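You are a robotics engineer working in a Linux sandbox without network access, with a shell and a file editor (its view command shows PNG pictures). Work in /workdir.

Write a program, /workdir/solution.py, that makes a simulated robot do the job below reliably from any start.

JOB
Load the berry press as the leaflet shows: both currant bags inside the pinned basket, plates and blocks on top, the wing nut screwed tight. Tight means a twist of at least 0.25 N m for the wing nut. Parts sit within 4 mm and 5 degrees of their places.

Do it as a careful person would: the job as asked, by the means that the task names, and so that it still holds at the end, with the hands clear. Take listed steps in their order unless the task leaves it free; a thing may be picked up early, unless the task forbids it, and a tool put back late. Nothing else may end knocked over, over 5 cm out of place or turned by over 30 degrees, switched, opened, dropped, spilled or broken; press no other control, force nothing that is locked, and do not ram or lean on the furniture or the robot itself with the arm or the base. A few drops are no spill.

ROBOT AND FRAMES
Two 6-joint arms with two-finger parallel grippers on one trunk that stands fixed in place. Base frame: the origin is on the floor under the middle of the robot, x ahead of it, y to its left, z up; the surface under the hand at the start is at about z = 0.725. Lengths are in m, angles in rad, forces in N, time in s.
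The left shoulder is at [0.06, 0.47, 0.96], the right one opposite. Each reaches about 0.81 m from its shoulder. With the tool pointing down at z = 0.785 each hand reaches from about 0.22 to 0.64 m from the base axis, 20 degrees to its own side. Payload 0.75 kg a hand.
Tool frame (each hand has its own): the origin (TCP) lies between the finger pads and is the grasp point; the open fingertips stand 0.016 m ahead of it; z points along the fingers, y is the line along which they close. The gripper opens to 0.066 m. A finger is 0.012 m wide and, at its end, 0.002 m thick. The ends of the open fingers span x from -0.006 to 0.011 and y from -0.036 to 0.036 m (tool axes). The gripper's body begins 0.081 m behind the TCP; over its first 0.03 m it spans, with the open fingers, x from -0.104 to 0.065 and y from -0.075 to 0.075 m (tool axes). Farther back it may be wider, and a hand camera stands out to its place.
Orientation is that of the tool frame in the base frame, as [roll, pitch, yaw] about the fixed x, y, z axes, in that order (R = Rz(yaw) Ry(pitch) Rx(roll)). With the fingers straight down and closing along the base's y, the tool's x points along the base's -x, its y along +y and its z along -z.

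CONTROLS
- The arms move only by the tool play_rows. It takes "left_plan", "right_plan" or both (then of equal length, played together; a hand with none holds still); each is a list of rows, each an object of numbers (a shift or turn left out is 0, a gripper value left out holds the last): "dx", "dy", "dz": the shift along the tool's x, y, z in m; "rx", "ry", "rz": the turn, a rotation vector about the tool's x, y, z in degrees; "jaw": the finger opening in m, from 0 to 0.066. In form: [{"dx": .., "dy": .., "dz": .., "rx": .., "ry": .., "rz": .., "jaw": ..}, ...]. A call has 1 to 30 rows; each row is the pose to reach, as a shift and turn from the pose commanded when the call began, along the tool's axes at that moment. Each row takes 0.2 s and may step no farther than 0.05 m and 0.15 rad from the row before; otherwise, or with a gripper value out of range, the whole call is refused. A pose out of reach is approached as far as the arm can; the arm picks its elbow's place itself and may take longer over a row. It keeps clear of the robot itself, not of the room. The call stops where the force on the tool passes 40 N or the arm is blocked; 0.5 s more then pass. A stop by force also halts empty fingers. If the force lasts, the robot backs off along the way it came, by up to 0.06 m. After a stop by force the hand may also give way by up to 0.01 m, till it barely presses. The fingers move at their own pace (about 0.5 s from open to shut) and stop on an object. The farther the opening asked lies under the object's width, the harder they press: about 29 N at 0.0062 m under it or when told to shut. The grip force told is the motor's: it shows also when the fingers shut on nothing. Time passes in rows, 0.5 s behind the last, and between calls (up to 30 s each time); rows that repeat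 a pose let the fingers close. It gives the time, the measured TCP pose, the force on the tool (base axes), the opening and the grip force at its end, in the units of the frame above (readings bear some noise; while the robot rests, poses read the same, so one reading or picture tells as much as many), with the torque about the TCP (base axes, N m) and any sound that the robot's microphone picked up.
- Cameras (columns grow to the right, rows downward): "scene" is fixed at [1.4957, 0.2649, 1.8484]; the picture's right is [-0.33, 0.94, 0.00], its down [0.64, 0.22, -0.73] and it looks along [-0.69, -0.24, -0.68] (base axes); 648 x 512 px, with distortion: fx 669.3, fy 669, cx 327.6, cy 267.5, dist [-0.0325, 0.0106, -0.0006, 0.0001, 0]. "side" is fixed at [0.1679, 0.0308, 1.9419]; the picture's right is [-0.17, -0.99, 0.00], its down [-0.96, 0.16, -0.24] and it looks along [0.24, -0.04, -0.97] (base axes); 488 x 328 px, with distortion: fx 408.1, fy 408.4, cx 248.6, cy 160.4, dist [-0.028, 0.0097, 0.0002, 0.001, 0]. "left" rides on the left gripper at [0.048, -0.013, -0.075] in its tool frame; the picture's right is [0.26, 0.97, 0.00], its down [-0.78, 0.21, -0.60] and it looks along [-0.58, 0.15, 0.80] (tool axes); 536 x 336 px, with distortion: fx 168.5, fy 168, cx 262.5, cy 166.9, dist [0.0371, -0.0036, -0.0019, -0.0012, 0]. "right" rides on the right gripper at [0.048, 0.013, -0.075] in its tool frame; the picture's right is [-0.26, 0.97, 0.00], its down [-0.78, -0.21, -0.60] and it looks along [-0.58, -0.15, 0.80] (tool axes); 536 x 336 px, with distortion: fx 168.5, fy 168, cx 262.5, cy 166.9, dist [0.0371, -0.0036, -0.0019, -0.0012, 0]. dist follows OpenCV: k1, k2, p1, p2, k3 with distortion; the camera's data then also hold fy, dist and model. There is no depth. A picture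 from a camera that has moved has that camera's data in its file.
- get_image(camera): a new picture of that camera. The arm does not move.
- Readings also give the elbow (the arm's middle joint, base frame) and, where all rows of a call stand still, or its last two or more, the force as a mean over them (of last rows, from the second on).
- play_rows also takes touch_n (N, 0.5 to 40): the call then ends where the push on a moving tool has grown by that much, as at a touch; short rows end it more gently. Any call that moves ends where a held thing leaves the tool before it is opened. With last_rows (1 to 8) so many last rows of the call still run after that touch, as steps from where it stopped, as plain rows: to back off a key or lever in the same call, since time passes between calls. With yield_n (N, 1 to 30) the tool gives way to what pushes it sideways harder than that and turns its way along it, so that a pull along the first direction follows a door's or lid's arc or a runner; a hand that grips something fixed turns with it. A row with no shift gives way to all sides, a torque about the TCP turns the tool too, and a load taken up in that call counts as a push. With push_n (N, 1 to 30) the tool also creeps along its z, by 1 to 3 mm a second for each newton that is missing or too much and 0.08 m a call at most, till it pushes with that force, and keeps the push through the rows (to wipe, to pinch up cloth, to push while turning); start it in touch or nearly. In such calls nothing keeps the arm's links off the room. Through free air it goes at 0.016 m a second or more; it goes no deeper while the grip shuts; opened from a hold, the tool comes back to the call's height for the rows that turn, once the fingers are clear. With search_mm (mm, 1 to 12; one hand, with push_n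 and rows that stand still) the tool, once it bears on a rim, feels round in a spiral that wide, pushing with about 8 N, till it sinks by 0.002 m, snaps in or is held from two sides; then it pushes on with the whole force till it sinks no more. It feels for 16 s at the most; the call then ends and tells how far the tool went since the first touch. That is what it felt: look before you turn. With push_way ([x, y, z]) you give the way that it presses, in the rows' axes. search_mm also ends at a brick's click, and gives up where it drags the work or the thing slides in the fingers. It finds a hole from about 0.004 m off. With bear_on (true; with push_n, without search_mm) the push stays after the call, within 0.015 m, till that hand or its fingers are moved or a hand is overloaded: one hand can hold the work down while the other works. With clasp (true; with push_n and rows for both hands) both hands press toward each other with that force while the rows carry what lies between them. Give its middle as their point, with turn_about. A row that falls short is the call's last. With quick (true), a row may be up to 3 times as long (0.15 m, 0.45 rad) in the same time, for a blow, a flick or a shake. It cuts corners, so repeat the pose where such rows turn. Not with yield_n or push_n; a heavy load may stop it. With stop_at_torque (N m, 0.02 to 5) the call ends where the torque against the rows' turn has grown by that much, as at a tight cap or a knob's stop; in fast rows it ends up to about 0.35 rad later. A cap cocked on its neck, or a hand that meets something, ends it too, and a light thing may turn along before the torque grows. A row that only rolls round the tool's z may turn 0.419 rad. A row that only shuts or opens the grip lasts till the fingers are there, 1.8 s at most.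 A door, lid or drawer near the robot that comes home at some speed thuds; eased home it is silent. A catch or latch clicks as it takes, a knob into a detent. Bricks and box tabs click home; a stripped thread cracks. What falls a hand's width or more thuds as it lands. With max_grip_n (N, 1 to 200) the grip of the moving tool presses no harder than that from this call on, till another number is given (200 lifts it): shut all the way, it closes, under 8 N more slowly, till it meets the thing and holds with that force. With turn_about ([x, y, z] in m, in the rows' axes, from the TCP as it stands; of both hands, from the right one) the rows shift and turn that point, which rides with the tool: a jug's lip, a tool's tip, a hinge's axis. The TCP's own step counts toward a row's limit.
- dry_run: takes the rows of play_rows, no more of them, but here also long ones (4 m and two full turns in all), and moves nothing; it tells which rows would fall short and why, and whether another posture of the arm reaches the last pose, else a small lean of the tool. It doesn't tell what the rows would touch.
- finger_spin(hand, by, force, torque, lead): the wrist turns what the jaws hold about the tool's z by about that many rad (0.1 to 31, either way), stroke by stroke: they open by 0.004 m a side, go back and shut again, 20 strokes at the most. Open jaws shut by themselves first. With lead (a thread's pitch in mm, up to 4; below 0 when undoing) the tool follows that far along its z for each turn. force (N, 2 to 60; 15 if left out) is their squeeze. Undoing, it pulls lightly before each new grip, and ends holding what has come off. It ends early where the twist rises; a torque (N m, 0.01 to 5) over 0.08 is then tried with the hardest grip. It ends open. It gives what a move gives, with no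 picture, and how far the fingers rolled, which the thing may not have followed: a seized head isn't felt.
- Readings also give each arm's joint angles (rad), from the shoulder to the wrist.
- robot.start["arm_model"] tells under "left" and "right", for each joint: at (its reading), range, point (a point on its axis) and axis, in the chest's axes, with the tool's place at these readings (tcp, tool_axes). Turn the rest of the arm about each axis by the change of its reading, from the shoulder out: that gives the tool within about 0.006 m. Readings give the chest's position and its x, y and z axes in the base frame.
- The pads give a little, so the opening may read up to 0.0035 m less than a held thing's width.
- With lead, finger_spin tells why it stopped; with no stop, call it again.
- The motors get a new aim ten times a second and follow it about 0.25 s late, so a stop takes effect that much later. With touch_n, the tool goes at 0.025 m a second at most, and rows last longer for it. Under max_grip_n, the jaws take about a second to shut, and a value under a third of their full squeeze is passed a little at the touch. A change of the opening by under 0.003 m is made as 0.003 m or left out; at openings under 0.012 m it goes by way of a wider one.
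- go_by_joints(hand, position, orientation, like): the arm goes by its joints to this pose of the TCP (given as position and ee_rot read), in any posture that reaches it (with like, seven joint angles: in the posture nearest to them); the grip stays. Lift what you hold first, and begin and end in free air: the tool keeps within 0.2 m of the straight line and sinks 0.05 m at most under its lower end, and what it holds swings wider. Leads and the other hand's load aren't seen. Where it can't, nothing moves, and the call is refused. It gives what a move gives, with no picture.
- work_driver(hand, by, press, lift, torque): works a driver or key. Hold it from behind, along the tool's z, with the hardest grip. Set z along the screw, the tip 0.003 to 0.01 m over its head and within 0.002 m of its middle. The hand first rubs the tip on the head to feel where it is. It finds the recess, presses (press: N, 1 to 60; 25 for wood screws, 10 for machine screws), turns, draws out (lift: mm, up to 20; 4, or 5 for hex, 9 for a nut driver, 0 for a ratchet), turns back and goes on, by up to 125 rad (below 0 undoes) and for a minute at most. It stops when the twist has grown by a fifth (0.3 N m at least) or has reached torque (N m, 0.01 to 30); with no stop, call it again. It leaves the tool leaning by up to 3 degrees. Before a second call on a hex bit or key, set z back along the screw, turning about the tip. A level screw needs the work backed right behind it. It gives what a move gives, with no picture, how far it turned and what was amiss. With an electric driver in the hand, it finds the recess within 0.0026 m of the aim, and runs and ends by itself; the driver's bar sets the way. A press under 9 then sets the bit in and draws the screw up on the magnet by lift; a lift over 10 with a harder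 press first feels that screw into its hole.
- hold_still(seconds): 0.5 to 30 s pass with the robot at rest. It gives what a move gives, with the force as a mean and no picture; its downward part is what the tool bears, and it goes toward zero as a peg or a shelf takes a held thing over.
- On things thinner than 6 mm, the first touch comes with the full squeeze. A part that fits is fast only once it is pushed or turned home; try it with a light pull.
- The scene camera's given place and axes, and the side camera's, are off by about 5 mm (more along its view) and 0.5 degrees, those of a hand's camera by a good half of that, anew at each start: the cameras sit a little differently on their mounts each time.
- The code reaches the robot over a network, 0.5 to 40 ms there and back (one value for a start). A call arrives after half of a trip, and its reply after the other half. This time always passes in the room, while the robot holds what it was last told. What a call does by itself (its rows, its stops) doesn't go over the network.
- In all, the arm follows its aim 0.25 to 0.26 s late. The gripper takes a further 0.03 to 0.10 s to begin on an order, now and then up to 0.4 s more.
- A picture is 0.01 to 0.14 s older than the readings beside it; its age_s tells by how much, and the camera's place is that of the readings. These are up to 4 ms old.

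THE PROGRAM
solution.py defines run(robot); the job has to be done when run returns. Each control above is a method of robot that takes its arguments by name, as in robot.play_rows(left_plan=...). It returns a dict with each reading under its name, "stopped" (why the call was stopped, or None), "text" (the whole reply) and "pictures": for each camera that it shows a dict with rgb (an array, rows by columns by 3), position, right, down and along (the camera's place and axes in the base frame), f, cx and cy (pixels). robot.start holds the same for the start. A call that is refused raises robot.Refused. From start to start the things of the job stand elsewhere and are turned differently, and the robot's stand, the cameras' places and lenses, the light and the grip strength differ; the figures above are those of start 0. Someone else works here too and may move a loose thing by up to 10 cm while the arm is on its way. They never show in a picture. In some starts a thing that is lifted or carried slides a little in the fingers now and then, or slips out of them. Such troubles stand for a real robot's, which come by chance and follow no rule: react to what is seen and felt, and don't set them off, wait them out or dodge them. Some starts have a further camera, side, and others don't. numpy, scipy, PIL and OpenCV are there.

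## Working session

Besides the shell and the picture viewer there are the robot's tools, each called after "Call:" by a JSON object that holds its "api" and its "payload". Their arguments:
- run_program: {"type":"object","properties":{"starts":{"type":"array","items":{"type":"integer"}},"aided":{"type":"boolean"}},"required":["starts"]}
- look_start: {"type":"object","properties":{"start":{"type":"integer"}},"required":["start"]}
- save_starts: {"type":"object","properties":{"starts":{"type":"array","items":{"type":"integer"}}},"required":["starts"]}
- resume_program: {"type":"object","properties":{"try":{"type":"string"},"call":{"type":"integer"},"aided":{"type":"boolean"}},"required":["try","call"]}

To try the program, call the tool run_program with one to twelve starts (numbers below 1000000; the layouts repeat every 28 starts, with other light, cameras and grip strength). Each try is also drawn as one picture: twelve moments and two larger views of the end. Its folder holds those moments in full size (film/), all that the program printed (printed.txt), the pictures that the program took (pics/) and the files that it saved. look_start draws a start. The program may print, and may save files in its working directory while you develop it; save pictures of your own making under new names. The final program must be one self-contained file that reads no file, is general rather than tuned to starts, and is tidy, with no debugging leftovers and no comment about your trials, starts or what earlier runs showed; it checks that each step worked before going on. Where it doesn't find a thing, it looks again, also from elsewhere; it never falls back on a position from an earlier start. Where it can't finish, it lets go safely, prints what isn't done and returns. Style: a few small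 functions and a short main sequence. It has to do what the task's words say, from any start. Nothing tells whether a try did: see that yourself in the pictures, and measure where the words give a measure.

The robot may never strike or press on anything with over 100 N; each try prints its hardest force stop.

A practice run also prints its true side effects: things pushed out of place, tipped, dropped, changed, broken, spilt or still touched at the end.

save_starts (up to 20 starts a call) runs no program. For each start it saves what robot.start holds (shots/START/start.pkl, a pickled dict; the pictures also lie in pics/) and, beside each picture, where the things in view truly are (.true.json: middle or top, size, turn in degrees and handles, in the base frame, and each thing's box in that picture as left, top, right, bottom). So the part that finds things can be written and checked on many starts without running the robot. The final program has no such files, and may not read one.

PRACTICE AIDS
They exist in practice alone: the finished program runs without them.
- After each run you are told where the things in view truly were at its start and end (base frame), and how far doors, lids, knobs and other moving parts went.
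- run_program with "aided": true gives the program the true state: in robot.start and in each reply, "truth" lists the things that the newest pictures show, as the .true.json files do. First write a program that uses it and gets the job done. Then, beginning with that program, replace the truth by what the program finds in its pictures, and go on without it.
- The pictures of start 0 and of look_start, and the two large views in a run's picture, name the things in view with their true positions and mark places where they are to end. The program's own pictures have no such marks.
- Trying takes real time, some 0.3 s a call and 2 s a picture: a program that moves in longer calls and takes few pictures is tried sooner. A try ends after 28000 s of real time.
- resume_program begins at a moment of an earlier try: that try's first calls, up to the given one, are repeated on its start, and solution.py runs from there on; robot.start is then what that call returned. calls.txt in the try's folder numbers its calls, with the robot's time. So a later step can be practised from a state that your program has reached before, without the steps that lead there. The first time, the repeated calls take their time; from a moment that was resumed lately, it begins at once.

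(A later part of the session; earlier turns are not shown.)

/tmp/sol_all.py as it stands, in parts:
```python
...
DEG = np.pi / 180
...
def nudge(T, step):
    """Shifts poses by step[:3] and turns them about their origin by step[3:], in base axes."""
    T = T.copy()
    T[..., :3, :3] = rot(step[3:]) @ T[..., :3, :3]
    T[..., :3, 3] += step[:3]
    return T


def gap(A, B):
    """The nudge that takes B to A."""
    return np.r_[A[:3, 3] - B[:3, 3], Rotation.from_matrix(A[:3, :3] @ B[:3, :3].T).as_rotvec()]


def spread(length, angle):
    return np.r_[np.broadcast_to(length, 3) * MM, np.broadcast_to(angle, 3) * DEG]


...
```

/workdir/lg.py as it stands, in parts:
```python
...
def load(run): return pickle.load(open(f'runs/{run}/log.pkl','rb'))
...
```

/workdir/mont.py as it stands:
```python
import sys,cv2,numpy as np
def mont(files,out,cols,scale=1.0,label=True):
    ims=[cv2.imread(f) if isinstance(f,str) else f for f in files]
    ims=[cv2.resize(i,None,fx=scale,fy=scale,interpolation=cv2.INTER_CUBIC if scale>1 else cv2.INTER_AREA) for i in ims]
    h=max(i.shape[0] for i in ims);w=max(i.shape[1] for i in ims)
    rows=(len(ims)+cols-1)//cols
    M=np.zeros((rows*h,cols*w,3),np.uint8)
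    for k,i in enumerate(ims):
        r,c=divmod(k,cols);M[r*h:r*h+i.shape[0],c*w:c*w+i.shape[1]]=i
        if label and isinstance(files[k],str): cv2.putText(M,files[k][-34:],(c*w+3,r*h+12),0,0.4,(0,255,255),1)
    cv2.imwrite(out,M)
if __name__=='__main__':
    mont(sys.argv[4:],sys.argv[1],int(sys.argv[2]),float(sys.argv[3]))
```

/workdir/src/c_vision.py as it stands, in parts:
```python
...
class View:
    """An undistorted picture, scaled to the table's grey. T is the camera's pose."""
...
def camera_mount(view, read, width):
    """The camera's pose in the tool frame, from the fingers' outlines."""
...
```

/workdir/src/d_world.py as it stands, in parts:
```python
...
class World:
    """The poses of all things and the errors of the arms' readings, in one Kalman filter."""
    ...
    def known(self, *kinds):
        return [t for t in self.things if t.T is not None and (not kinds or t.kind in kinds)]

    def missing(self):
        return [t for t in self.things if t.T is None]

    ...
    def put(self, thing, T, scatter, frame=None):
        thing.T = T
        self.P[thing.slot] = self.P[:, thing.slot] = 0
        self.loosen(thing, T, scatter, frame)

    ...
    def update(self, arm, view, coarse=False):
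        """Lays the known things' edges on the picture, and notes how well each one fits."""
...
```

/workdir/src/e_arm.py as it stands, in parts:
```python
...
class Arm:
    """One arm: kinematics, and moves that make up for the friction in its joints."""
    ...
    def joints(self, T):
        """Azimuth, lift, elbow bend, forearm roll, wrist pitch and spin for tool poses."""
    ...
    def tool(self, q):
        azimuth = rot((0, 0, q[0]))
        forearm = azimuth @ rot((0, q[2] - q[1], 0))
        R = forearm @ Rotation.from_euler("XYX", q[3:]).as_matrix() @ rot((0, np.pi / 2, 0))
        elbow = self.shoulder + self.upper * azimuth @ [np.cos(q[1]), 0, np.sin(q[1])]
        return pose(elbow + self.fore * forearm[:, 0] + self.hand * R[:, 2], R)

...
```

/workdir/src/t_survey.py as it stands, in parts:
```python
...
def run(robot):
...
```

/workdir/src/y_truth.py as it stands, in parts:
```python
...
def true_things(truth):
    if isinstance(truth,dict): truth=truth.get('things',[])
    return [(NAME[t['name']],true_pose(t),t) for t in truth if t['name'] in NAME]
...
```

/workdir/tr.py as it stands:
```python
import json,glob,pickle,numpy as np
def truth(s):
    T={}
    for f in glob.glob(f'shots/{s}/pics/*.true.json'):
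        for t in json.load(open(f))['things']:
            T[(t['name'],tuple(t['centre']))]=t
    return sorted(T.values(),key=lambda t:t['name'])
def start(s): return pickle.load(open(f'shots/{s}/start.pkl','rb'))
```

```bash
cd /workdir; cat src/e_arm.py src/f_plan.py
```

```text
# ---------------------------------------------------------------- arms

def eased(rows):
    """Shares of a way that takes about that many rows at full pace, and begins and ends gently."""
    t = np.linspace(0, 1, int(1.5 * rows) + 3)[1:]
    return np.sin(t * np.pi / 2) ** 2


def straight(start, end, pace=0.03):
    step = gap(end, start)
    return [nudge(start, step * t) for t in eased(max(norm(step[:3]) / pace, norm(step[3:]) / 0.1))]


class Arm:
    """One arm: kinematics, and moves that make up for the friction in its joints."""

    LOWEST = np.array([-2.0, -0.3, 0.33, -2.2, 0.25, -2.95])
    HIGHEST = np.array([2.0, 2.2, 2.5, 2.2, 2.1, 2.95])
    LAG = np.array([[-.13, .25, -.8, -.2, -.2, -.2], [.13, 2.3, .15, .2, .2, .2]]) * DEG
    LAG_RANGE = np.array([.25, 1.5, 1.2, .4, .7, .3]) * DEG

    def __init__(self, robot, name):
        model = robot.start["arm_model"][name]
        shoulder, elbow, wrist = np.array(model["point"])[[1, 3, 5]]
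        self.robot, self.name = robot, name
        self.side = np.sign(shoulder[1])
        self.shoulder = shoulder + robot.start["chest position"]
        self.upper, self.fore, self.hand = norm([elbow - shoulder, wrist - elbow, model["tcp"] - wrist], axis=1)
        self.lag = self.LAG.copy()
        self.jaw = OPEN
        self.error, self.mount, self.grey = np.zeros(6), None, np.full(3, 140, "f4")
        self.load = self.in_hand = None
        self.note(robot.start)
        self.sent = self.read

    @property
    def true(self):
        """Where the tool really is, as far as the pictures tell."""
        return nudge(self.read, self.error)

    def picture(self):
        view = View(self.robot.get_image(camera=self.name)["pictures"][self.name], self.grey)
        self.grey = view.grey
        return view

    def joints(self, T):
        """Azimuth, lift, elbow bend, forearm roll, wrist pitch and spin for tool poses."""
        a, b = self.upper, self.fore
        wrist = T[..., :3, 3] - self.hand * T[..., :3, 2] - self.shoulder
        far = norm(wrist, axis=-1)
        azimuth = np.arctan2(wrist[..., 1], wrist[..., 0])
        bend = np.arccos(((far ** 2 - a * a - b * b) / (2 * a * b)).clip(-1, 1))
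        lift = np.arcsin(wrist[..., 2] / far) + np.arctan2(b * np.sin(bend), a + b * np.cos(bend))
        forearm = Rotation.from_euler("ZY", np.stack([azimuth, bend - lift], -1)).inv().as_matrix()
        G = forearm @ T[..., :3, :3] @ rot((0, -np.pi / 2, 0))
        return np.stack([azimuth, lift, bend, np.arctan2(G[..., 1, 0], -G[..., 2, 0]),
                         np.arccos(G[..., 0, 0].clip(-1, 1)), np.arctan2(G[..., 0, 1], G[..., 0, 2])], -1)

    def tool(self, q):
        azimuth = rot((0, 0, q[0]))
        forearm = azimuth @ rot((0, q[2] - q[1], 0))
        R = forearm @ Rotation.from_euler("XYX", q[3:]).as_matrix() @ rot((0, np.pi / 2, 0))
        elbow = self.shoulder + self.upper * azimuth @ [np.cos(q[1]), 0, np.sin(q[1])]
        return pose(elbow + self.fore * forearm[:, 0] + self.hand * R[:, 2], R)

    def as_read(self, T):
        return nudge(T, -self.error)

    def within_reach(self, T):
        """Draws poses in toward the shoulder where the elbow would be nearly straight."""
        wrist = T[..., :3, 3] - self.hand * T[..., :3, 2] - self.shoulder
        longest = (self.upper + self.fore) * np.cos(self.LOWEST[2] / 2)
        share = np.sqrt(longest ** 2 - wrist[..., 2:] ** 2) / norm(wrist[..., :2], axis=-1, keepdims=True)
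        T = T.copy()
        T[..., :2, 3] -= wrist[..., :2] * (1 - share).clip(0)
        return T

    def margin(self, T):
        """How far (rad) the joints stay from their limits with the tool at these true poses."""
        q = self.joints(self.as_read(T))
        return np.minimum(q - self.LOWEST, self.HIGHEST - q).min(-1)

    def note(self, reply):
        rotation = Rotation.from_euler("xyz", reply[self.name + "_ee_rot"]).as_matrix()
        self.read = pose(reply[self.name + "_position"], rotation)
        self.width = reply[self.name + "_width"]
        self.reply = reply

    def jump(self, T):
        """Goes to a pose by the joints, which also makes the commanded pose known."""
        angles = Rotation.from_matrix(T[:3, :3]).as_euler("xyz")
        self.note(self.robot.go_by_joints(hand=self.name, position=T[:3, 3].tolist(), orientation=angles.tolist()))
        self.sent = T

    def play(self, aims):
        """Commands these poses one after the other, in rows short enough for the robot."""
        poses = [self.sent]
        for aim in aims:
            last, step = poses[-1], gap(aim, poses[-1])
            count = int(max(norm(step[:3]) / 0.048, norm(step[3:]) / 0.145)) + 1
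            poses += [nudge(last, step * (k + 1) / count) for k in range(count)]
        for first in range(1, len(poses), 30):
            steps = [gap(inv(self.sent) @ T, np.eye(4)) / spread(1000, 1) for T in poses[first:first + 30]]
            rows = [dict(zip(("dx", "dy", "dz", "rx", "ry", "rz"), step.tolist()), jaw=self.jaw) for step in steps]
            self.note(self.robot.play_rows(**{self.name + "_plan": rows}))
            self.sent = poses[first + len(rows) - 1]
            if self.reply["stopped"]:
                self.sent = self.read
                raise Trouble(f"the {self.name} arm was stopped: {self.reply['stopped']}")

    def follow(self, path, free=True):
        """Leads the tool through poses. Each joint is commanded ahead by its lag for the way that it moves.

        In free air, what is left of the error corrects these lags.
        """
        at, aim, way, aims = self.joints(self.read), self.joints(self.sent), np.full(6, -1), []
        for q in self.joints(self.within_reach(self.as_read(np.array(path)))):
            moves = np.abs(q - at) > 0.05 * DEG
            way = np.where(moves, q > at, way)
            aim = np.where(moves, q + self.lag[way, range(6)], aim)
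            at = np.where(moves, q, at)
            aims.append(self.tool(aim))
        self.play(aims + aims[-1:])
        if free:
            moved = np.flatnonzero(way >= 0)
            self.lag[way[moved], moved] += 0.5 * (at - self.joints(self.read))[moved]
            self.lag = self.lag.clip(self.LAG - self.LAG_RANGE, self.LAG + self.LAG_RANGE)

    def line(self, goal, pace=0.02, free=True):
        self.follow(straight(self.true, goal, pace), free)

    def grip(self, opening):
        self.jaw = float(np.clip(opening, 0, OPEN))
        self.play([self.sent] * 3)


# ---------------------------------------------------------------- planning

# Boxes round the hand in the tool frame: hand camera, rail, camera bracket, wrist.
HAND = MM * np.array([[(30, -27, -92), (68, 27, -58)], [(-38, -76, -116), (38, 76, -68)],
                      [(-116, -24, -142), (-30, 24, -88)], [(-42, -38, -240), (42, 38, -110)]])
HAND_CORNERS = np.concatenate([box(*limits.T.ravel())[-2:].reshape(-1, 3) for limits in HAND])
PLATFORM = Mesh.cover(box(100, 180, -600, 600, 780, 835) * MM, 12 * MM)
WALL_Y = 0.67
PAD = np.array([3.4, 0, 11]) * MM


def fingertips(opening):
    return np.array([(x * MM, y * opening / 2, .016) for x in (-1.7, 8.7) for y in (-1, 1)])


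def outside(points, low, high):
    return np.maximum(low - points, points - high).max(-1)


def finger_room(points, opening):
    """The least distance of points, given in the tool frame, from the fingers."""
    x, y, z = points[points[:, 2] > -.08].T
    back, front, thick = [np.interp(z, FINGER[:, 0] * MM, column * MM) for column in FINGER.T[1:]]
    y = np.abs(y) - opening / 2
    return np.max([back - x, x - front, -y, y - thick, z - .016], axis=0).min(initial=1)


def body_room(tool, points):
    """The least distance of the hand's body from points, given in the tool frame, and from table and wall."""
    corners = apply(tool, HAND_CORNERS)
    points = points[points[:, 2] < -.03]
    return min(corners[:, 2].min() - TABLE, WALL_Y - corners[:, 1].max(),
               *[outside(points, low, high).min(initial=1) for low, high in HAND])


def obstacles(world, without=(), around=None):
    points = np.concatenate([PLATFORM] + [apply(t.T, t.mesh.cloud) for t in world.known() if t not in without])
    return points if around is None else points[norm(points[:, :2] - around[:2], axis=1) < .28]


def lowest(arm, tool):
    points = [HAND_CORNERS, fingertips(OPEN)] + ([apply(arm.in_hand, arm.load.mesh.cloud)] if arm.load else [])
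    return apply(tool, np.concatenate(points))[:, 2].min()


def room(arm, tool, points):
    """The least distance of the hand, and of what it holds, from points."""
    local = apply(inv(tool), points[norm(points[:, :2] - tool[:2, 3], axis=1) < .28])
    least = min(finger_room(local, arm.jaw), finger_room(local, arm.width), body_room(tool, local))
    if arm.load:
        cloud = arm.load.mesh.cloud
        least = min(least, outside(apply(inv(arm.in_hand), local), cloud.min(0), cloud.max(0)).min(initial=1))
    return least


def route(world, arm, goal):
    """Tool poses that lead to the goal: straight up as far as need be, across, and straight down."""
    start, points = arm.true, obstacles(world, [arm.load])
    for height in (0, .06, .125, .16, .2, .24):
        def raised(T):
            return arm.within_reach(shift(z=max(TABLE + height - lowest(arm, T), 0)) @ T)

        first, last = raised(start), raised(goal)
        a, b = arm.joints(arm.as_read(np.array([first, last])))
        rows = max(np.abs(b - a).max() / .11, norm((last - first)[:3, 3]) / .035)
        across = [raised(nudge(arm.tool(a + (b - a) * t), arm.error)) for t in eased(rows)]
        if height == .24 or all(room(arm, T, points) > .018 for T in [first] + across[::-2]):
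            return straight(start, first)[height == 0 or None:] + across + straight(last, goal)[height == 0 or None:]


def travel(world, arm, goal):
    for other in world.arms:
        if other is not arm and norm((other.true - home(other))[:3, 3]) > .05:
            other.follow(route(world, other, home(other)))
    arm.follow(route(world, arm, goal))


def home(arm):
    return shift(.28, .44 * arm.side, TABLE + .3) @ DOWN


def strain(arm, tools):
    """A cost for the arm's posture at tool poses; infinite out of reach."""
    margin = arm.margin(tools)
    return np.where(margin > .03, (1 - margin / .3).clip(0) ** 2, np.inf)


def vantage(world, arm, point, distance, yaw=0.0):
    """A tool pose from which the camera looks down on a point, turned by about yaw; with its cost."""
    angles = DEG * np.array([(a, b, c) for a in range(-90, 91, 30) for b in range(-40, 21, 10) for c in (-30, -15, 0, 15, 30)])
    tools = np.tile(np.eye(4), (len(angles), 1, 1))
    tools[:, :3, :3] = Rotation.from_euler("ZYX", angles + [yaw, 0, 0]).as_matrix()
    tools = pose(point) @ tools @ DOWN @ shift(x=-.02, z=-distance)
    costs = strain(arm, tools) + (angles ** 2 * [.3, 3, 3]).sum(1)
    points = obstacles(world, [arm.load], point)
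    for k in np.argsort(costs)[:40]:
        if costs[k] < np.inf and room(arm, tools[k], points) > .025:
            return tools[k], costs[k]
    return None, np.inf


def view_of(world, point, distance, yaw=0.0, arms=None):
    """Takes the best placed arm to where it sees a point, and looks."""
    options = [(*vantage(world, arm, point, distance, yaw), arm) for arm in arms or world.arms]
    tool, _, arm = min(options, key=lambda option: option[1])
    if tool is not None:
        arm.jaw = OPEN
        travel(world, arm, tool)
        return world.look(arm)
```

```bash
cd /workdir; cat src/t_survey.py src/y_truth.py dev/lib.py dev/t_det.py; ls runs; ls runs/014_start0
```

```text
import pickle
def run(robot):
    log=[]
    A={h:Arm(robot,h) for h in('left','right')}; W=World(robot,list(A.values()))
    for h,a in A.items(): a.jump(home(a))
    for h,a in A.items():
        for x,y in [(.47,0),(.27,.12),(.27,.40),(.47,.36),(.67,.40),(.66,.14)]:
            T,c=vantage(W,a,np.array([x,y*a.side,TABLE]),.31); travel(W,a,T)
            o=robot.get_image(camera=h); log.append(dict(h=h,pic=o['pictures'][h],read=a.read,width=a.width,truth=o['truth']))
    pickle.dump((log,{k:v for k,v in robot.start.items() if k!='pictures'}),open('survey.pkl','wb'))


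NAME={'berry press':'press','black-banded basket half':'black','green-banded basket half':'green','currant bag':'bag','pressing plate':'plate','pressing block':'block','locking pin':'pin','wing nut':'nut','pin holder':'holder','leaflet':'leaflet'}
def true_pose(t):
    k=NAME[t['name']]; yaw=t['yaw']*DEG
    if k=='pin': return flat(*t['centre'][:2],yaw,t['centre'][2])@turn(x=t.get('tilt',0)*DEG)@shift(z=-.031)
    if k=='leaflet': return flat(*t['centre'][:2],yaw+np.pi/2)@shift(x=-.094)
    return flat(*t['centre'][:2],yaw,t['foot_top_z'][0])@shift(y=-dict(press=-.0095,black=.027,green=.027,plate=.031,bag=.0315).get(k,0))
def true_things(truth):
    if isinstance(truth,dict): truth=truth.get('things',[])
    return [(NAME[t['name']],true_pose(t),t) for t in truth if t['name'] in NAME]
def overlay(view,bodies,z=2,want=None):
    im=cv2.resize((view.rgb[...,::-1]*120).clip(0,255).astype('u1'),None,fx=z,fy=z,interpolation=cv2.INTER_CUBIC)
    r=Render(view,bodies)
    for k in (range(len(bodies)) if want is None else want):
        for u in r.edges(k,3).uv: cv2.circle(im,tuple(int(x) for x in (u+.5)*z),1 if z>2.5 else 0,(0,255,0),-1)
    return im
import sys,os,pickle,glob,time,json
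sys.path[:0]=['/workdir','/workdir/dev']
_src=''.join(open(f).read() for f in sorted(glob.glob('/workdir/src/[a-g]_*.py')))
open('/tmp/sol_all.py','w').write(_src)
exec(compile(_src,'/tmp/sol_all.py','exec'))
exec(open('/workdir/src/y_truth.py').read())
from mont import mont
np.set_printoptions(suppress=True,precision=2,linewidth=170)
from lib import *
import tr
class Fake: pass
def test(run,verbose):
    log,start=pickle.load(open(run+'/survey.pkl','rb')); s=int(run.split('start')[1])
    rb=Fake(); rb.start=start; A={h:Arm(rb,h) for h in('left','right')}; W=World(rb,list(A.values()))
    TT=true_things(tr.truth(s%28))
    def trace(kind,T,score):
        if T is None: return
        m=apply(T,SHAPES[kind].middle[None])[0]; d=min([(norm((apply(P,SHAPES[k].middle[None])[0]-m)[:2]),k) for k,P,_ in TT])
        ok=d[1]==kind and d[0]<.035
        S.append((kind,ok,score))
        if verbose or (score>GOOD_FIT.get(kind,.42) and not ok): print('   ',kind,m[:2],round(score,2),'near',d[1],round(d[0]*1000))
    W.trace=trace; ims=[]; t0=time.time()
    for h,a in A.items():
        L=[l for l in log if l['h']==h]
        ms=[camera_mount(View(l['pic'],a.grey),l['read'],l['width']) for l in L]
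        a.mount=nudge(ms[0],np.median([gap(m,ms[0]) for m in ms],0))
        for l in L:
            a.read,a.width=l['read'],l['width']; a.picture=lambda:View(l['pic'],a.grey)
            v=W.look(a); ims.append(overlay(v,W.bodies(a,W.known()),1.2)[:280])
            if verbose: print(h,a.error/spread(1,1),[(t.kind,round(float(t.fit),2)) for t in W.known() if t.fit is not None])
    out=[]
    for t in W.known():
        c=[(gap(t.T,P)/spread(1,1),k) for k,P,_ in TT if k==t.kind]
        if c: e=min(c,key=lambda c:norm(c[0][:3]))[0]; out.append(f'{t.kind}:{e[0]:.0f},{e[1]:.0f},{(e[5]+90)%180-90 if t.kind in("block","nut","holder") else e[5]:.0f}')
    print(run,'missing',[t.kind for t in W.missing()],' '.join(out),f'{time.time()-t0:.0f}s')
    mont(ims,'v/a.png',3)
S=[]
for r in sys.argv[2:]: test(r,int(sys.argv[1]))
for k in COUNTS: print(k,'true',np.sort([s for a,o,s in S if a==k and o]),'false',np.sort([s for a,o,s in S if a==k and not o])[-4:])
002_start1
004_start1
005_start1
005_start5
006_start9
007_start8
009_start12
009_start22
010_start1
010_start12
011_start1
012_start1
014_start0
014_start15
014_start17
014_start21
014_start26
014_start7
calls.txt
film
film.png
pics
printed.txt
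solution.py
survey.pkl
```

View /workdir/start0/pics/000_scene.png

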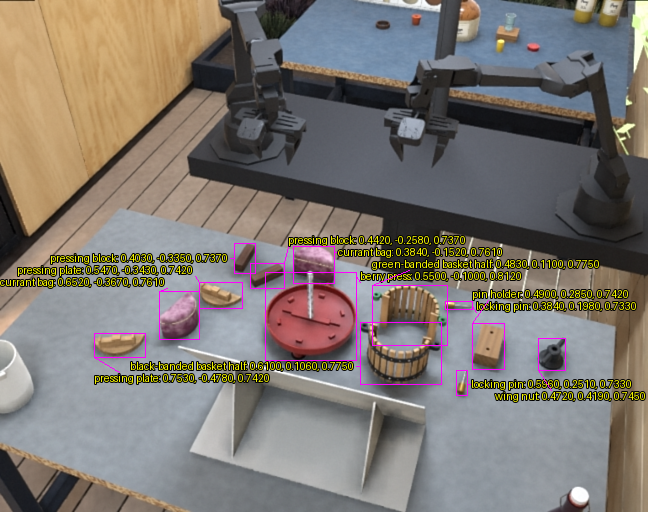

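```bash
cd /workdir; export OMP_NUM_THREADS=1; python dev/t_det.py 1 runs/014_start0 2>&1 | cut -c1-260
```

```text
    press [ 0.56 -0.1 ] 0.62 near press 3
    black [0.6  0.12] 0.46 near black 20
    green [0.47 0.12] 0.38 near green 14
    holder [0.77 0.12] 0.16 near black 155
    block [0.74 0.12] 0.34 near black 126
    block [0.51 0.19] 0.31 near green 87
    block [0.48 0.07] 0.2 near green 39
    nut [0.52 0.19] 0.2 near green 92
    pin [0.53 0.21] 0.23 near holder 84
    pin [0.38 0.2 ] 0.46 near pin 19
left [ 0.13 -0.35 -4.31  2.85  1.46 -0.11] [('press', 0.61), ('black', 0.42), ('pin', 0.47)]
    green [0.47 0.12] 0.47 near green 14
    bag [ 0.38 -0.13] 0.53 near bag 22
    holder [0.5  0.29] 0.14 near holder 7
    holder [ 0.28 -0.07] 0.2 near bag 132
    holder [0.28 0.  ] 0.16 near bag 187
    plate [0.52 0.31] 0.27 near holder 33
    plate [ 0.29 -0.07] 0.17 near bag 126
    plate [0.29 0.01] 0.14 near bag 188
    block [ 0.3  -0.11] 0.28 near bag 100
    block [0.49 0.29] 0.53 near holder 2
    block [0.3  0.08] 0.28 near pin 131
    nut [0.29 0.23] 0.18 near pin 110
    nut [0.2  0.14] 0.12 near pin 193
    nut [0.29 0.1 ] 0.13 near pin 124
left [-2.95  0.88 -1.47  1.45  0.38 -0.04] [('press', 0.42), ('black', 0.39), ('green', 0.48), ('bag', 0.54), ('block', 0.52), ('pin', 0.33)]
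    holder [0.28 0.27] 0.16 near pin 142
    holder [0.28 0.19] 0.22 near pin 109
    plate [0.29 0.16] 0.19 near pin 102
    plate [0.29 0.31] 0.12 near pin 168
    plate [0.29 0.23] 0.15 near pin 116
    block [0.29 0.27] 0.3 near pin 133
    block [0.29 0.47] 0.22 near nut 187
    block [0.3  0.19] 0.26 near pin 94
    nut [0.46 0.43] 0.6 near nut 17
left [-2.98 -1.4  -0.64  2.14  0.32 -0.37] [('press', 0.62), ('green', 0.32), ('nut', 0.61), ('pin', 0.51)]
    block [0.48 0.31] 0.35 near holder 31
left [-4.61  5.23  1.83  1.39 -0.25 -1.69] [('press', 0.2), ('black', 0.5), ('green', 0.5), ('block', 0.28), ('nut', 0.59)]
left [-4.61  5.23  1.83  1.39 -0.25 -1.69] []
    bag [0.76 0.08] 0.21 near black 148
    plate [0.77 0.08] 0.12 near black 150
    block [0.76 0.09] 0.28 near black 148
    pin [0.61 0.26] 0.64 near pin 17
left [-6.54  6.04  2.97  1.77  0.27 -1.5 ] [('press', 0.17), ('black', 0.57), ('pin', 0.63)]
    leaflet [0.81 0.01] 0.64 near black 216
    bag [ 0.3  -0.22] 0.14 near bag 115
    bag [ 0.3  -0.19] 0.13 near bag 100
    holder [ 0.29 -0.19] 0.21 near bag 110
    holder [ 0.29 -0.23] 0.21 near bag 128
    plate [ 0.29 -0.19] 0.15 near bag 103
    block [ 0.3  -0.23] 0.26 near bag 116
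    block [ 0.29 -0.23] 0.19 near bag 123
    block [ 0.3  -0.23] 0.31 near bag 116
right [-2.02  4.   -5.06  2.09  3.39 -1.41] [('press', 0.39), ('leaflet', 0.64), ('black', 0.55), ('green', 0.52), ('bag', 0.55)]
    bag [ 0.22 -0.22] 0.17 near bag 179
    bag [ 0.19 -0.25] 0.1 near bag 221
    holder [0.28 0.14] 0.2 near pin 114
    holder [ 0.28 -0.02] 0.14 near bag 172
    plate [ 0.29 -0.22] 0.15 near bag 122
    plate [ 0.52 -0.31] 0.44 near plate 38
    block [ 0.19 -0.2 ] 0.15 near bag 203
    block [ 0.19 -0.18] 0.25 near bag 199
    block [ 0.19 -0.18] 0.26 near bag 199
right [ 1.41  5.21 -6.28  0.88  3.73 -1.75] [('press', 0.39), ('leaflet', 0.68), ('bag', 0.5), ('block', 0.14), ('pin', 0.4)]
    bag [ 0.25 -0.5 ] 0.17 near block 222
    holder [ 0.21 -0.65] 0.09 near block 374
    holder [ 0.19 -0.46] 0.08 near block 242
    holder [ 0.28 -0.5 ] 0.18 near block 204
    plate [ 0.19 -0.46] 0.04 near block 249
    plate [ 0.2  -0.66] 0.12 near block 389
    plate [ 0.53 -0.33] 0.68 near plate 19
    block [ 0.2 -0.5] 0.18 near block 261
    block [ 0.22 -0.51] 0.12 near block 259
    block [ 0.19 -0.46] 0.22 near block 240
right [ 1.83  8.49 -3.95  1.77  2.79 -1.37] [('press', 0.15), ('leaflet', 0.4), ('green', 0.53), ('bag', 0.58), ('plate', 0.68)]
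    bag [ 0.63 -0.37] 0.6 near bag 23
    holder [ 0.72 -0.46] 0.26 near plate 38
    plate [ 0.72 -0.47] 0.54 near plate 29
    block [ 0.43 -0.25] 0.68 near block 10
right [ 0.53 13.37 -6.39 -0.46  3.72 -2.62] [('press', 0.5), ('leaflet', 0.08), ('black', 0.11), ('bag', 0.61), ('plate', 0.55), ('plate', 0.61), ('block', 0.66)]
right [-0.02 13.08 -5.48  0.31  4.38 -3.04] [('leaflet', 0.58), ('bag', 0.56), ('plate', 0.51)]
right [-2.89 13.27 -1.34 -0.56  4.25 -2.37] [('press', 0.52), ('leaflet', 0.53), ('black', 0.24), ('bag', 0.44), ('plate', 0.5), ('plate', 0.58)]
runs/014_start0 missing ['holder'] press:-5,10,-1 black:-11,8,-1 green:-7,9,-1 bag:-19,6,0 bag:-9,14,1 plate:-23,5,0 plate:-16,6,0 block:-10,4,-2 block:49,536,35 nut:-3,8,-1 pin:-9,10,-1 pin:0,12,-9 30s
press true [0.62] false []
leaflet true [] false [0.64]
black true [0.46] false []
green true [0.38 0.47] false []
bag true [0.53 0.6 ] false [0.14 0.17 0.17 0.21]
holder true [0.14] false [0.21 0.21 0.22 0.26]
plate true [0.54 0.68] false [0.17 0.19 0.27 0.44]
block true [0.68] false [0.31 0.34 0.35 0.53]
nut true [0.6] false [0.12 0.13 0.18 0.2 ]
pin true [0.46 0.64] false [0.23]
```

View /workdir/v/a.png

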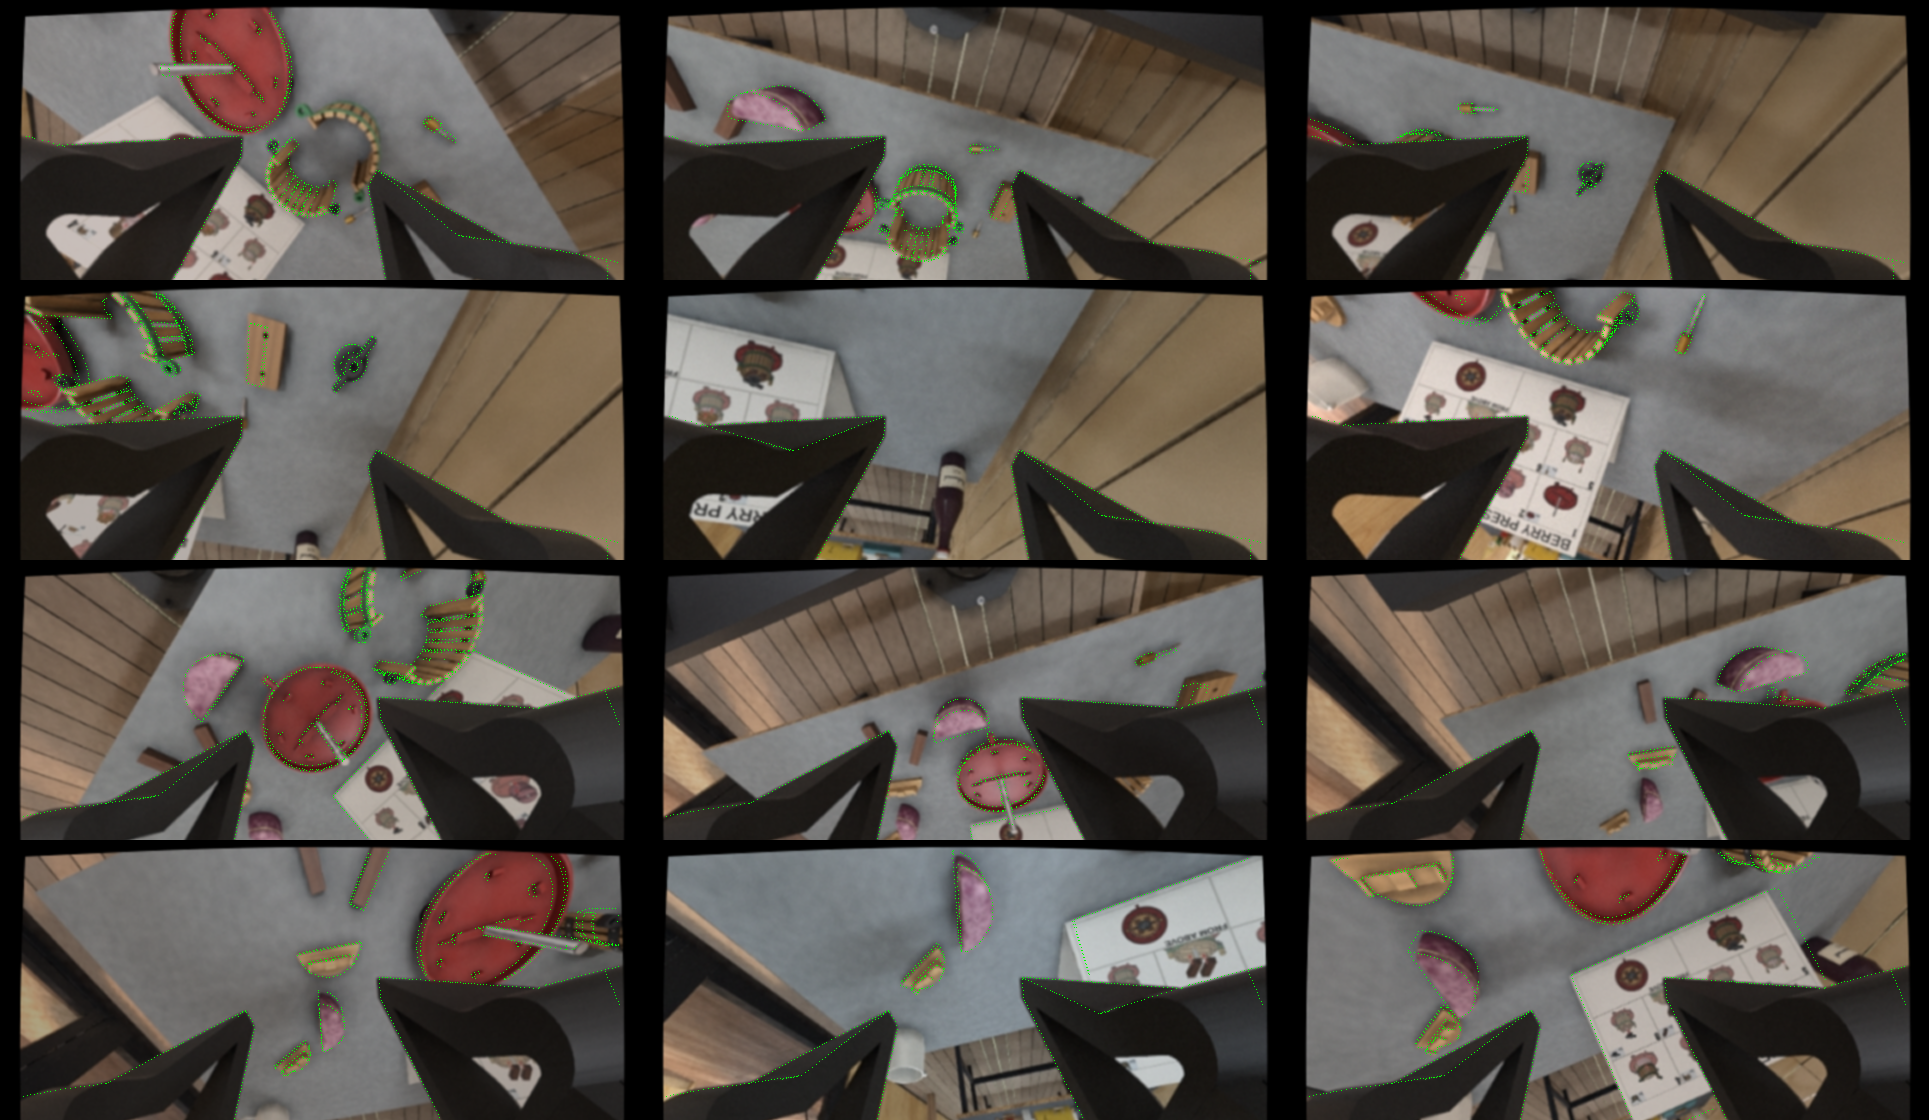

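```bash
cd /workdir; export OMP_NUM_THREADS=1; cat > dev/t_err.py <<'EOF'
from lib import *
import tr
class Fake: pass
OUT=[]
def test(run):
    log,start=pickle.load(open(run+'/survey.pkl','rb')); s=int(run.split('start')[1])
    rb=Fake(); rb.start=start; A={h:Arm(rb,h) for h in('left','right')}; W=World(rb,list(A.values()))
    TT=true_things(tr.truth(s%28))
    for h,a in A.items():
        L=[l for l in log if l['h']==h]
        ms=[camera_mount(View(l['pic'],a.grey),l['read'],l['width']) for l in L]
        a.mount=nudge(ms[0],np.median([gap(m,ms[0]) for m in ms],0))
        for l in L:
            for t in W.things: t.T=None
            for k,P,_ in TT:
                if k=='leaflet': continue
                t=[t for t in W.missing() if t.kind==k][0]; W.put(t,P,spread((.5,.5,.3),(.2,.2,1)))
            a.read,a.width=l['read'],l['width']
            best=None
            for e0 in (a.error.copy()*[0,0,0,1,1,1],np.zeros(6)):
                a.error=e0.copy(); W.P[a.slot]=W.P[:,a.slot]=0; W.P[a.slot,a.slot]=np.diag(spread(5,3)**2)
                keep=[(t,t.T.copy()) for t in W.known()]; P=W.P.copy()
                v=View(l['pic'],a.grey); a.grey=v.grey
                W.update(a,v,True)
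                sc=sum(t.fit for t in W.known() if t.fit)
                if best is None or sc>best[0]: best=(sc,a.error.copy(),np.sqrt(np.diag(W.P))[a.slot],[round(float(t.fit),2) for t in W.known() if t.fit is not None])
                for t,T in keep: t.T=T
                W.P=P
            a.error=best[1]
            q=a.joints(a.read)/DEG
            print(s,h[0],'q',q.round().astype(int),'err',(a.error/spread(1,1)).round(1),'sd',(best[2]/spread(1,1)).round(1)[[0,2,3,5]],'n',len(best[3]),round(np.mean(best[3] or [0]),2))
            OUT.append((s,h,a.read,a.joints(a.read),a.error.copy(),best[2],np.mean(best[3] or [0])))
for r in sys.argv[1:]: test(r)
pickle.dump(OUT,open('dev/errs.pkl','wb'))
EOF
python dev/t_err.py runs/014_start{0,7,15,17,21,26} 2>&1 | cut -c1-200
```

```text
0 l q [-44  49  43  -4  81 -73] err [-4.5 -2.6  0.9  0.1 -1.1 -0.6] sd [1.7 1.4 0.3 0.2] n 5 0.46
0 l q [-57  67  69   0  88 -57] err [-3.9 -3.   0.6 -0.2 -1.  -0.7] sd [2.1 2.  0.2 0.2] n 8 0.58
0 l q [-17 102 106   0  85 -17] err [-0.2  0.3  3.1  0.3 -0.8 -1.1] sd [4.  3.3 0.4 0.3] n 6 0.54
0 l q [-14  62  62   0  91 -14] err [-1.4  0.   1.3  0.3 -0.7 -0.8] sd [2.1 1.5 0.3 0.1] n 5 0.57
0 l q [-9 58 60  3 69 -9] err [ 0.   0.   0.   0.3 -0.7 -0.8] sd [5. 5. 3. 3.] n 0 0.0
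0 l q [-24  51  52  -7  65 -20] err [ 0.9 -1.5  1.3  0.4 -0.5 -0.6] sd [2.2 1.7 0.2 0.1] n 4 0.6
0 r q [44 49 44  4 80 74] err [-0.1 -2.5  1.7  0.8  1.9 -1.3] sd [1.4 0.9 0.2 0.1] n 8 0.64
0 r q [57 67 69  0 88 57] err [-1.  -0.9 -0.5 -0.3  1.5 -1.6] sd [1.9 2.1 0.2 0.2] n 8 0.61
0 r q [ 17 102 106   0  85  17] err [ 0.3  2.6  1.2  0.8  1.3 -1.6] sd [2.1 2.6 0.3 0.2] n 7 0.61
0 r q [15 62 61  0 91 15] err [-1.8  1.7  0.8  0.8  0.8 -1.8] sd [1.9 1.8 0.3 0.1] n 7 0.6
0 r q [ 9 58 60 -4 68  9] err [ 0.2 -2.6  1.5  2.1  1.  -1.9] sd [3.8 3.5 0.7 0.6] n 2 0.56
0 r q [24 51 52  7 65 20] err [ 0.2 -0.2  1.8  1.   1.6 -1.7] sd [1.6 0.9 0.2 0.1] n 5 0.63
7 l q [-44  49  44  -4  81 -74] err [-0.4  0.6  0.9  1.2 -0.6  0.4] sd [1.5 0.9 0.3 0.2] n 4 0.63
7 l q [-57  67  69   0  89 -57] err [ 0.8 -0.5  1.5  1.3 -1.1  0.3] sd [1.4 0.9 0.2 0.1] n 9 0.57
7 l q [-17 102 106   0  85 -16] err [ 2.1  2.6 -0.4  1.5 -0.4  0.2] sd [2.2 2.1 0.3 0.2] n 4 0.57
7 l q [-14  62  61   0  91 -14] err [ 0.8  1.5 -1.1  1.5 -0.4  0.3] sd [4.1 2.8 0.5 0.2] n 4 0.55
7 l q [ -9  59  60   3  68 -10] err [ 0.   0.   0.   1.5 -0.4  0.3] sd [5. 5. 3. 3.] n 0 0.0
7 l q [-24  51  52  -7  65 -19] err [-0.  -0.2  0.7  1.1 -0.5  0.9] sd [4.7 4.7 0.9 1.7] n 1 0.65
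7 r q [44 48 43  4 81 74] err [ 1.2 -1.9  0.6 -0.5  1.4 -3.2] sd [1.7 1.  0.3 0.2] n 6 0.69
7 r q [57 67 69  0 89 56] err [ 1.3 -1.9  0.3 -1.1  0.6 -3.4] sd [1.4 0.9 0.2 0.1] n 10 0.63
7 r q [ 17 102 106   0  85  17] err [-0.3  1.3  0.  -0.7  0.9 -3.4] sd [2.7 2.1 0.3 0.2] n 7 0.68
7 r q [14 62 62  0 90 14] err [ 0.7  2.3  0.3 -0.8  1.  -3.4] sd [3.1 1.7 0.3 0.2] n 4 0.64
7 r q [ 9 59 60 -3 68 10] err [ 0.   0.   0.  -0.8  1.  -3.4] sd [5. 5. 3. 3.] n 0 0.0
7 r q [24 51 52  6 65 20] err [ 2.7 -3.6 -5.   0.5  1.4 -3.8] sd [2.6 3.3 0.6 0.6] n 2 0.66
15 l q [-44  49  44  -4  81 -74] err [-3.  -2.1 -0.3 -0.9 -1.4 -1.6] sd [1.6 1.4 0.2 0.1] n 6 0.52
15 l q [-56  68  69   0  88 -56] err [-4.  -1.7 -1.5 -1.5 -0.6 -1.9] sd [1.8 2.2 0.2 0.2] n 7 0.59
15 l q [-17 102 106   0  85 -17] err [-1.2 -2.8 -1.4 -1.  -1.6 -1.8] sd [2.8 3.4 0.3 0.3] n 5 0.56
15 l q [-14  62  61   0  91 -14] err [-1.6 -1.3 -0.6 -0.9 -1.7 -1.8] sd [2.1 1.6 0.2 0.2] n 7 0.56
15 l q [-9 58 60  3 69 -9] err [ 0.3 -1.  -2.2  0.  -2.  -1.6] sd [3.2 2.9 0.6 0.5] n 2 0.56
15 l q [-24  50  51  -6  66 -20] err [-0.4 -0.   0.3 -0.5 -2.  -1.3] sd [2.4 1.  0.1 0.1] n 6 0.63
15 r q [44 48 43  4 81 74] err [-1.1 -4.3  3.1  3.5  3.9  1. ] sd [1.4 1.2 0.2 0.1] n 8 0.55
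15 r q [57 67 68  0 89 57] err [-3.3 -1.5  0.9  2.7  5.3  0.5] sd [2.5 2.7 0.3 0.3] n 5 0.55
15 r q [ 17 102 106   0  85  17] err [-2.7  5.9  1.   6.3  2.   0.2] sd [2.1 3.1 0.3 0.2] n 7 0.61
15 r q [14 62 61  0 91 14] err [-0.3  2.   2.6  6.2  2.   0.7] sd [1.8 1.1 0.2 0.1] n 7 0.57
15 r q [ 9 59 60 -3 69  9] err [ 1.1 -2.4  0.6  5.6  1.7  0.1] sd [2.6 1.7 0.2 0.1] n 5 0.62
15 r q [24 51 53  6 65 20] err [ 2.3 -5.3  4.1  4.9  2.5  0.3] sd [1.4 0.9 0.1 0.1] n 6 0.57
17 l q [-44  49  43  -4  81 -74] err [ 2.8 -2.3 -3.1  4.1 -2.1 -0. ] sd [1.5 1.3 0.3 0.1] n 6 0.58
17 l q [-57  67  69   0  89 -57] err [ 5.  -0.3 -1.6  3.5 -3.3 -0.6] sd [1.6 1.1 0.2 0.1] n 8 0.54
17 l q [-17 102 106   0  85 -17] err [ 1.5  4.2  0.8  4.7 -1.  -0.7] sd [2.8 2.1 0.4 0.2] n 5 0.57
17 l q [-14  62  62   0  90 -14] err [ 2.1 -0.9  1.2  5.  -0.7 -0.4] sd [2.3 1.6 0.6 0.2] n 3 0.52
17 l q [-9 58 60  3 68 -9] err [ 0.4  1.8 -0.1  3.9 -0.2 -0.4] sd [4.5 4.5 0.8 1.3] n 1 0.65
17 l q [-24  51  51  -7  66 -20] err [ 3.5 -0.6 -4.   3.8 -0.7 -0.5] sd [2.4 1.7 0.8 0.3] n 2 0.57
17 r q [44 49 43  4 81 73] err [ 0.3  1.3  2.3 -0.6 -0.7 -0.1] sd [1.9 0.7 0.2 0.1] n 5 0.63
17 r q [57 67 69  0 89 57] err [ 1.8  2.   1.6 -0.6 -0.8 -0. ] sd [1.8 0.6 0.1 0.1] n 9 0.65
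17 r q [ 17 102 106   0  85  17] err [ 0.7  1.4  1.2 -1.5 -0.3 -0. ] sd [2.  1.4 0.2 0.1] n 6 0.63
17 r q [14 62 61  0 90 14] err [-0.1  1.3  1.8 -1.4 -0.3 -0.1] sd [3.3 1.3 0.4 0.2] n 4 0.62
17 r q [ 9 58 60 -3 68  9] err [-0.3  0.4  0.  -1.  -0.2  0.4] sd [4.7 4.9 1.  2.2] n 1 0.61
17 r q [24 51 52  7 65 20] err [-0.3  0.8  0.7 -1.1 -0.1  0. ] sd [4.2 2.1 0.4 0.2] n 2 0.63
21 l q [-44  48  43  -4  81 -73] err [ 0.6  6.4  2.4 -0.5  3.4  0.2] sd [1.7 1.1 0.3 0.1] n 6 0.57
21 l q [-57  67  68   0  89 -57] err [-0.5  5.3  3.   0.5  3.6  0.9] sd [1.9 0.9 0.2 0.1] n 8 0.56
21 l q [-17 102 106   0  85 -17] err [-2.1 -1.1  2.3 -2.1  2.9  0.8] sd [2.2 1.8 0.3 0.2] n 7 0.54
21 l q [-14  62  62   0  90 -14] err [ 1.3  2.1  0.2 -2.2  3.1  0.3] sd [2.7 2.3 0.5 0.2] n 3 0.55
21 l q [ -9  58  60   3  68 -10] err [ 0.   0.   0.  -2.2  3.1  0.3] sd [5. 5. 3. 3.] n 0 0.0
21 l q [-24  51  52  -6  65 -20] err [ 0.   0.   0.  -2.2  3.1  0.3] sd [5. 5. 3. 3.] n 0 0.0
21 r q [44 49 44  4 80 74] err [ 0.7 -5.7  4.7  2.7  2.9  0.7] sd [2.  1.2 0.3 0.2] n 5 0.61
21 r q [56 67 68  0 89 56] err [-4.1 -3.2  1.2  1.8  3.9  0.3] sd [1.8 0.7 0.2 0.1] n 8 0.61
21 r q [ 17 102 106   0  86  17] err [-1.4  6.7  0.9  4.8  2.4  0.1] sd [2.1 1.5 0.2 0.1] n 9 0.67
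21 r q [15 62 61  0 91 15] err [-0.9  1.9  3.   4.8  2.   0.4] sd [3.9 2.3 0.5 0.2] n 4 0.62
21 r q [ 9 59 60 -3 68  9] err [0.  0.  0.  4.8 2.  0.4] sd [5. 5. 3. 3.] n 0 0.0
21 r q [24 51 51  7 66 20] err [ 3.4 -5.1 -0.5  2.9  1.8 -0.6] sd [3.3 3.6 0.9 1.5] n 1 0.57
26 l q [-44  49  44  -4  80 -73] err [ 2.9  4.  -3.8  4.3  0.3 -0.1] sd [1.1 0.6 0.2 0.1] n 8 0.58
26 l q [-57  67  68   0  89 -57] err [ 7.4  5.3 -0.5  4.3 -0.8 -0.2] sd [1.6 1.  0.2 0.1] n 9 0.59
26 l q [-17 102 106   0  86 -17] err [ 2.8  3.4  1.   3.8  1.7 -0.2] sd [1.9 1.9 0.3 0.2] n 6 0.57
26 l q [-15  62  61   0  91 -15] err [-0.2  0.3  1.9  3.8  1.6 -0. ] sd [2.6 1.8 0.4 0.2] n 4 0.61
26 l q [-9 58 60  3 69 -9] err [ 0.1 -0.6 -1.7  3.1  1.9  0.1] sd [4.5 4.2 0.9 1.6] n 1 0.61
26 l q [-24  51  51  -6  65 -20] err [ 1.8 -1.6 -4.   3.8  1.6 -0.2] sd [3.5 1.7 0.4 0.2] n 2 0.64
26 r q [44 49 43  4 81 73] err [ 3.  -0.1 -1.2 -2.9 -0.7 -1.1] sd [1.7 0.9 0.3 0.1] n 6 0.6
26 r q [57 67 69  0 88 57] err [ 4.6  0.1 -1.1 -2.8 -1.9 -0.9] sd [1.2 1.1 0.2 0.1] n 9 0.57
26 r q [ 17 102 106   0  85  17] err [ 2.1 -1.6  1.6 -3.1  0.1 -0.7] sd [2.3 2.2 0.3 0.2] n 6 0.64
26 r q [14 63 62  0 90 14] err [ 0.  -0.9  0.5 -2.7  0.1 -1. ] sd [3.2 2.  0.4 0.2] n 4 0.64
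26 r q [ 9 58 60 -3 69  9] err [ 0.2  0.7 -0.4 -2.1  0.5 -0.9] sd [4.  2.7 0.6 0.4] n 2 0.55
26 r q [24 51 52  6 65 20] err [ 0.7  0.3  0.9 -2.1  0.6 -0.5] sd [2.8 1.6 0.5 0.2] n 4 0.64
```

```bash
cd /workdir; export OMP_NUM_THREADS=1; sed -i 's/best=(sc,a.error.copy(),np.sqrt(np.diag(W.P))\[a.slot\],/best=(sc,a.error.copy(),np.sqrt(np.diag(W.P))[a.slot],/; s/OUT.append((s,h,a.read,a.joints(a.read),a.error.copy(),best\[2\],/OUT.append((s,h,a.read,a.joints(a.read),a.error.copy(),best[4],/; s/for t in W.known() if t.fit is not None\])$/for t in W.known() if t.fit is not None],W.P[a.slot,a.slot].copy())/; s/np.diag(spread(5,3)\*\*2)/np.diag(spread(8,3)**2)/; s/^            print(s,h/            0 and print(s,h/' dev/t_err.py; python dev/t_err.py runs/014_start{0,7,15,17,21,26}
cat > dev/t_err2.py <<'EOF'
from lib import *
class Fake: pass
O=pickle.load(open('dev/errs.pkl','rb'))
rb=Fake(); rb.start=pickle.load(open('runs/014_start0/survey.pkl','rb'))[1]
A={h:Arm(rb,h) for h in('left','right')}
def jac(a,q): return np.array([gap(a.tool(q+1e-5*e),a.tool(q))/1e-5 for e in np.eye(6)]).T
R=[]
for s in sorted({o[0] for o in O}):
  for h,a in A.items():
    L=[o for o in O if o[0]==s and o[1]==h and o[6]>0]
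    H=np.diag(1/np.r_[np.full(6,5*DEG),spread(1,.4)]**2); b=np.zeros(12); Js=[]
    for _,_,read,q,e,P,_ in L:
        J=np.c_[jac(a,q),np.kron(np.eye(2),read[:3,:3])]; Wt=inv(P+np.diag(spread(.5,.1)**2)); H+=J.T@Wt@J; b+=J.T@Wt@e; Js.append(J)
    x=np.linalg.solve(H,b); print(s,h,'dq',(x[:6]/DEG).round(1),'tool',(x[6:]/spread(1,1)).round(1))
    for J,o in zip(Js,L):
        r=o[4]-J@x; R.append(r/spread(1,1)); 
        if len(sys.argv)>1: print('     ',R[-1].round(1), round(r@inv(o[5])@r,1))
print(np.sqrt(np.mean(np.square(R),0)))
EOF
python dev/t_err2.py
```

```text
0 left dq [-0.3 -0.  -0.3  0.3 -0.2  0.6] tool [ 1.7  0.6 -0.2 -0.2 -0.   0. ]
0 right dq [-0.5  0.1  0.   1.4  0.6  1.2] tool [-1.3  0.6  0.2  0.4  0.1  0. ]
7 left dq [-0.6 -0.1 -0.3  1.4  0.2 -0.9] tool [-0.5  0.  -0.  -0.4 -0.  -0. ]
7 right dq [-0.2 -0.  -0.1  0.1  0.8  3.1] tool [-1.4  1.2  0.5  0.4  0.   0. ]
15 left dq [ 0.3  0.5  0.9 -1.1 -1.7  2.2] tool [ 1.9  1.1  0.1 -0.3 -0.6  0. ]
15 right dq [-2.3 -0.3 -1.   6.4  1.7 -2.8] tool [-1.7 -1.4 -0.3 -0.1 -0.5 -0. ]
17 left dq [-1.3 -0.9 -1.2  4.   1.2 -0.8] tool [-1.  -1.7  0.6 -0.5 -0.2 -0. ]
17 right dq [ 0.5  0.2  0.1 -1.4 -0.2  0.5] tool [ 0.2  1.8 -0.5  0.1  0.4  0. ]
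21 left dq [ 1.5 -0.3 -1.1 -2.9  2.6  0.7] tool [-1.1  0.4  0.2 -0.4  0.   0. ]
21 right dq [-2.2  0.2 -0.2  5.2  1.4 -2.6] tool [-1.4  0.3  0.2 -0.  -0.6 -0. ]
26 left dq [-0.7 -1.1 -1.7  2.6  3.3 -0.6] tool [-3.4 -2.1  0.7 -0.3 -0.5 -0. ]
26 right dq [ 0.8 -0.7 -1.  -2.6  1.7  1.7] tool [-1.8  2.5  0.1  0.  -0.3  0. ]
[1.85 1.63 1.67 0.27 0.27 0.19]
```

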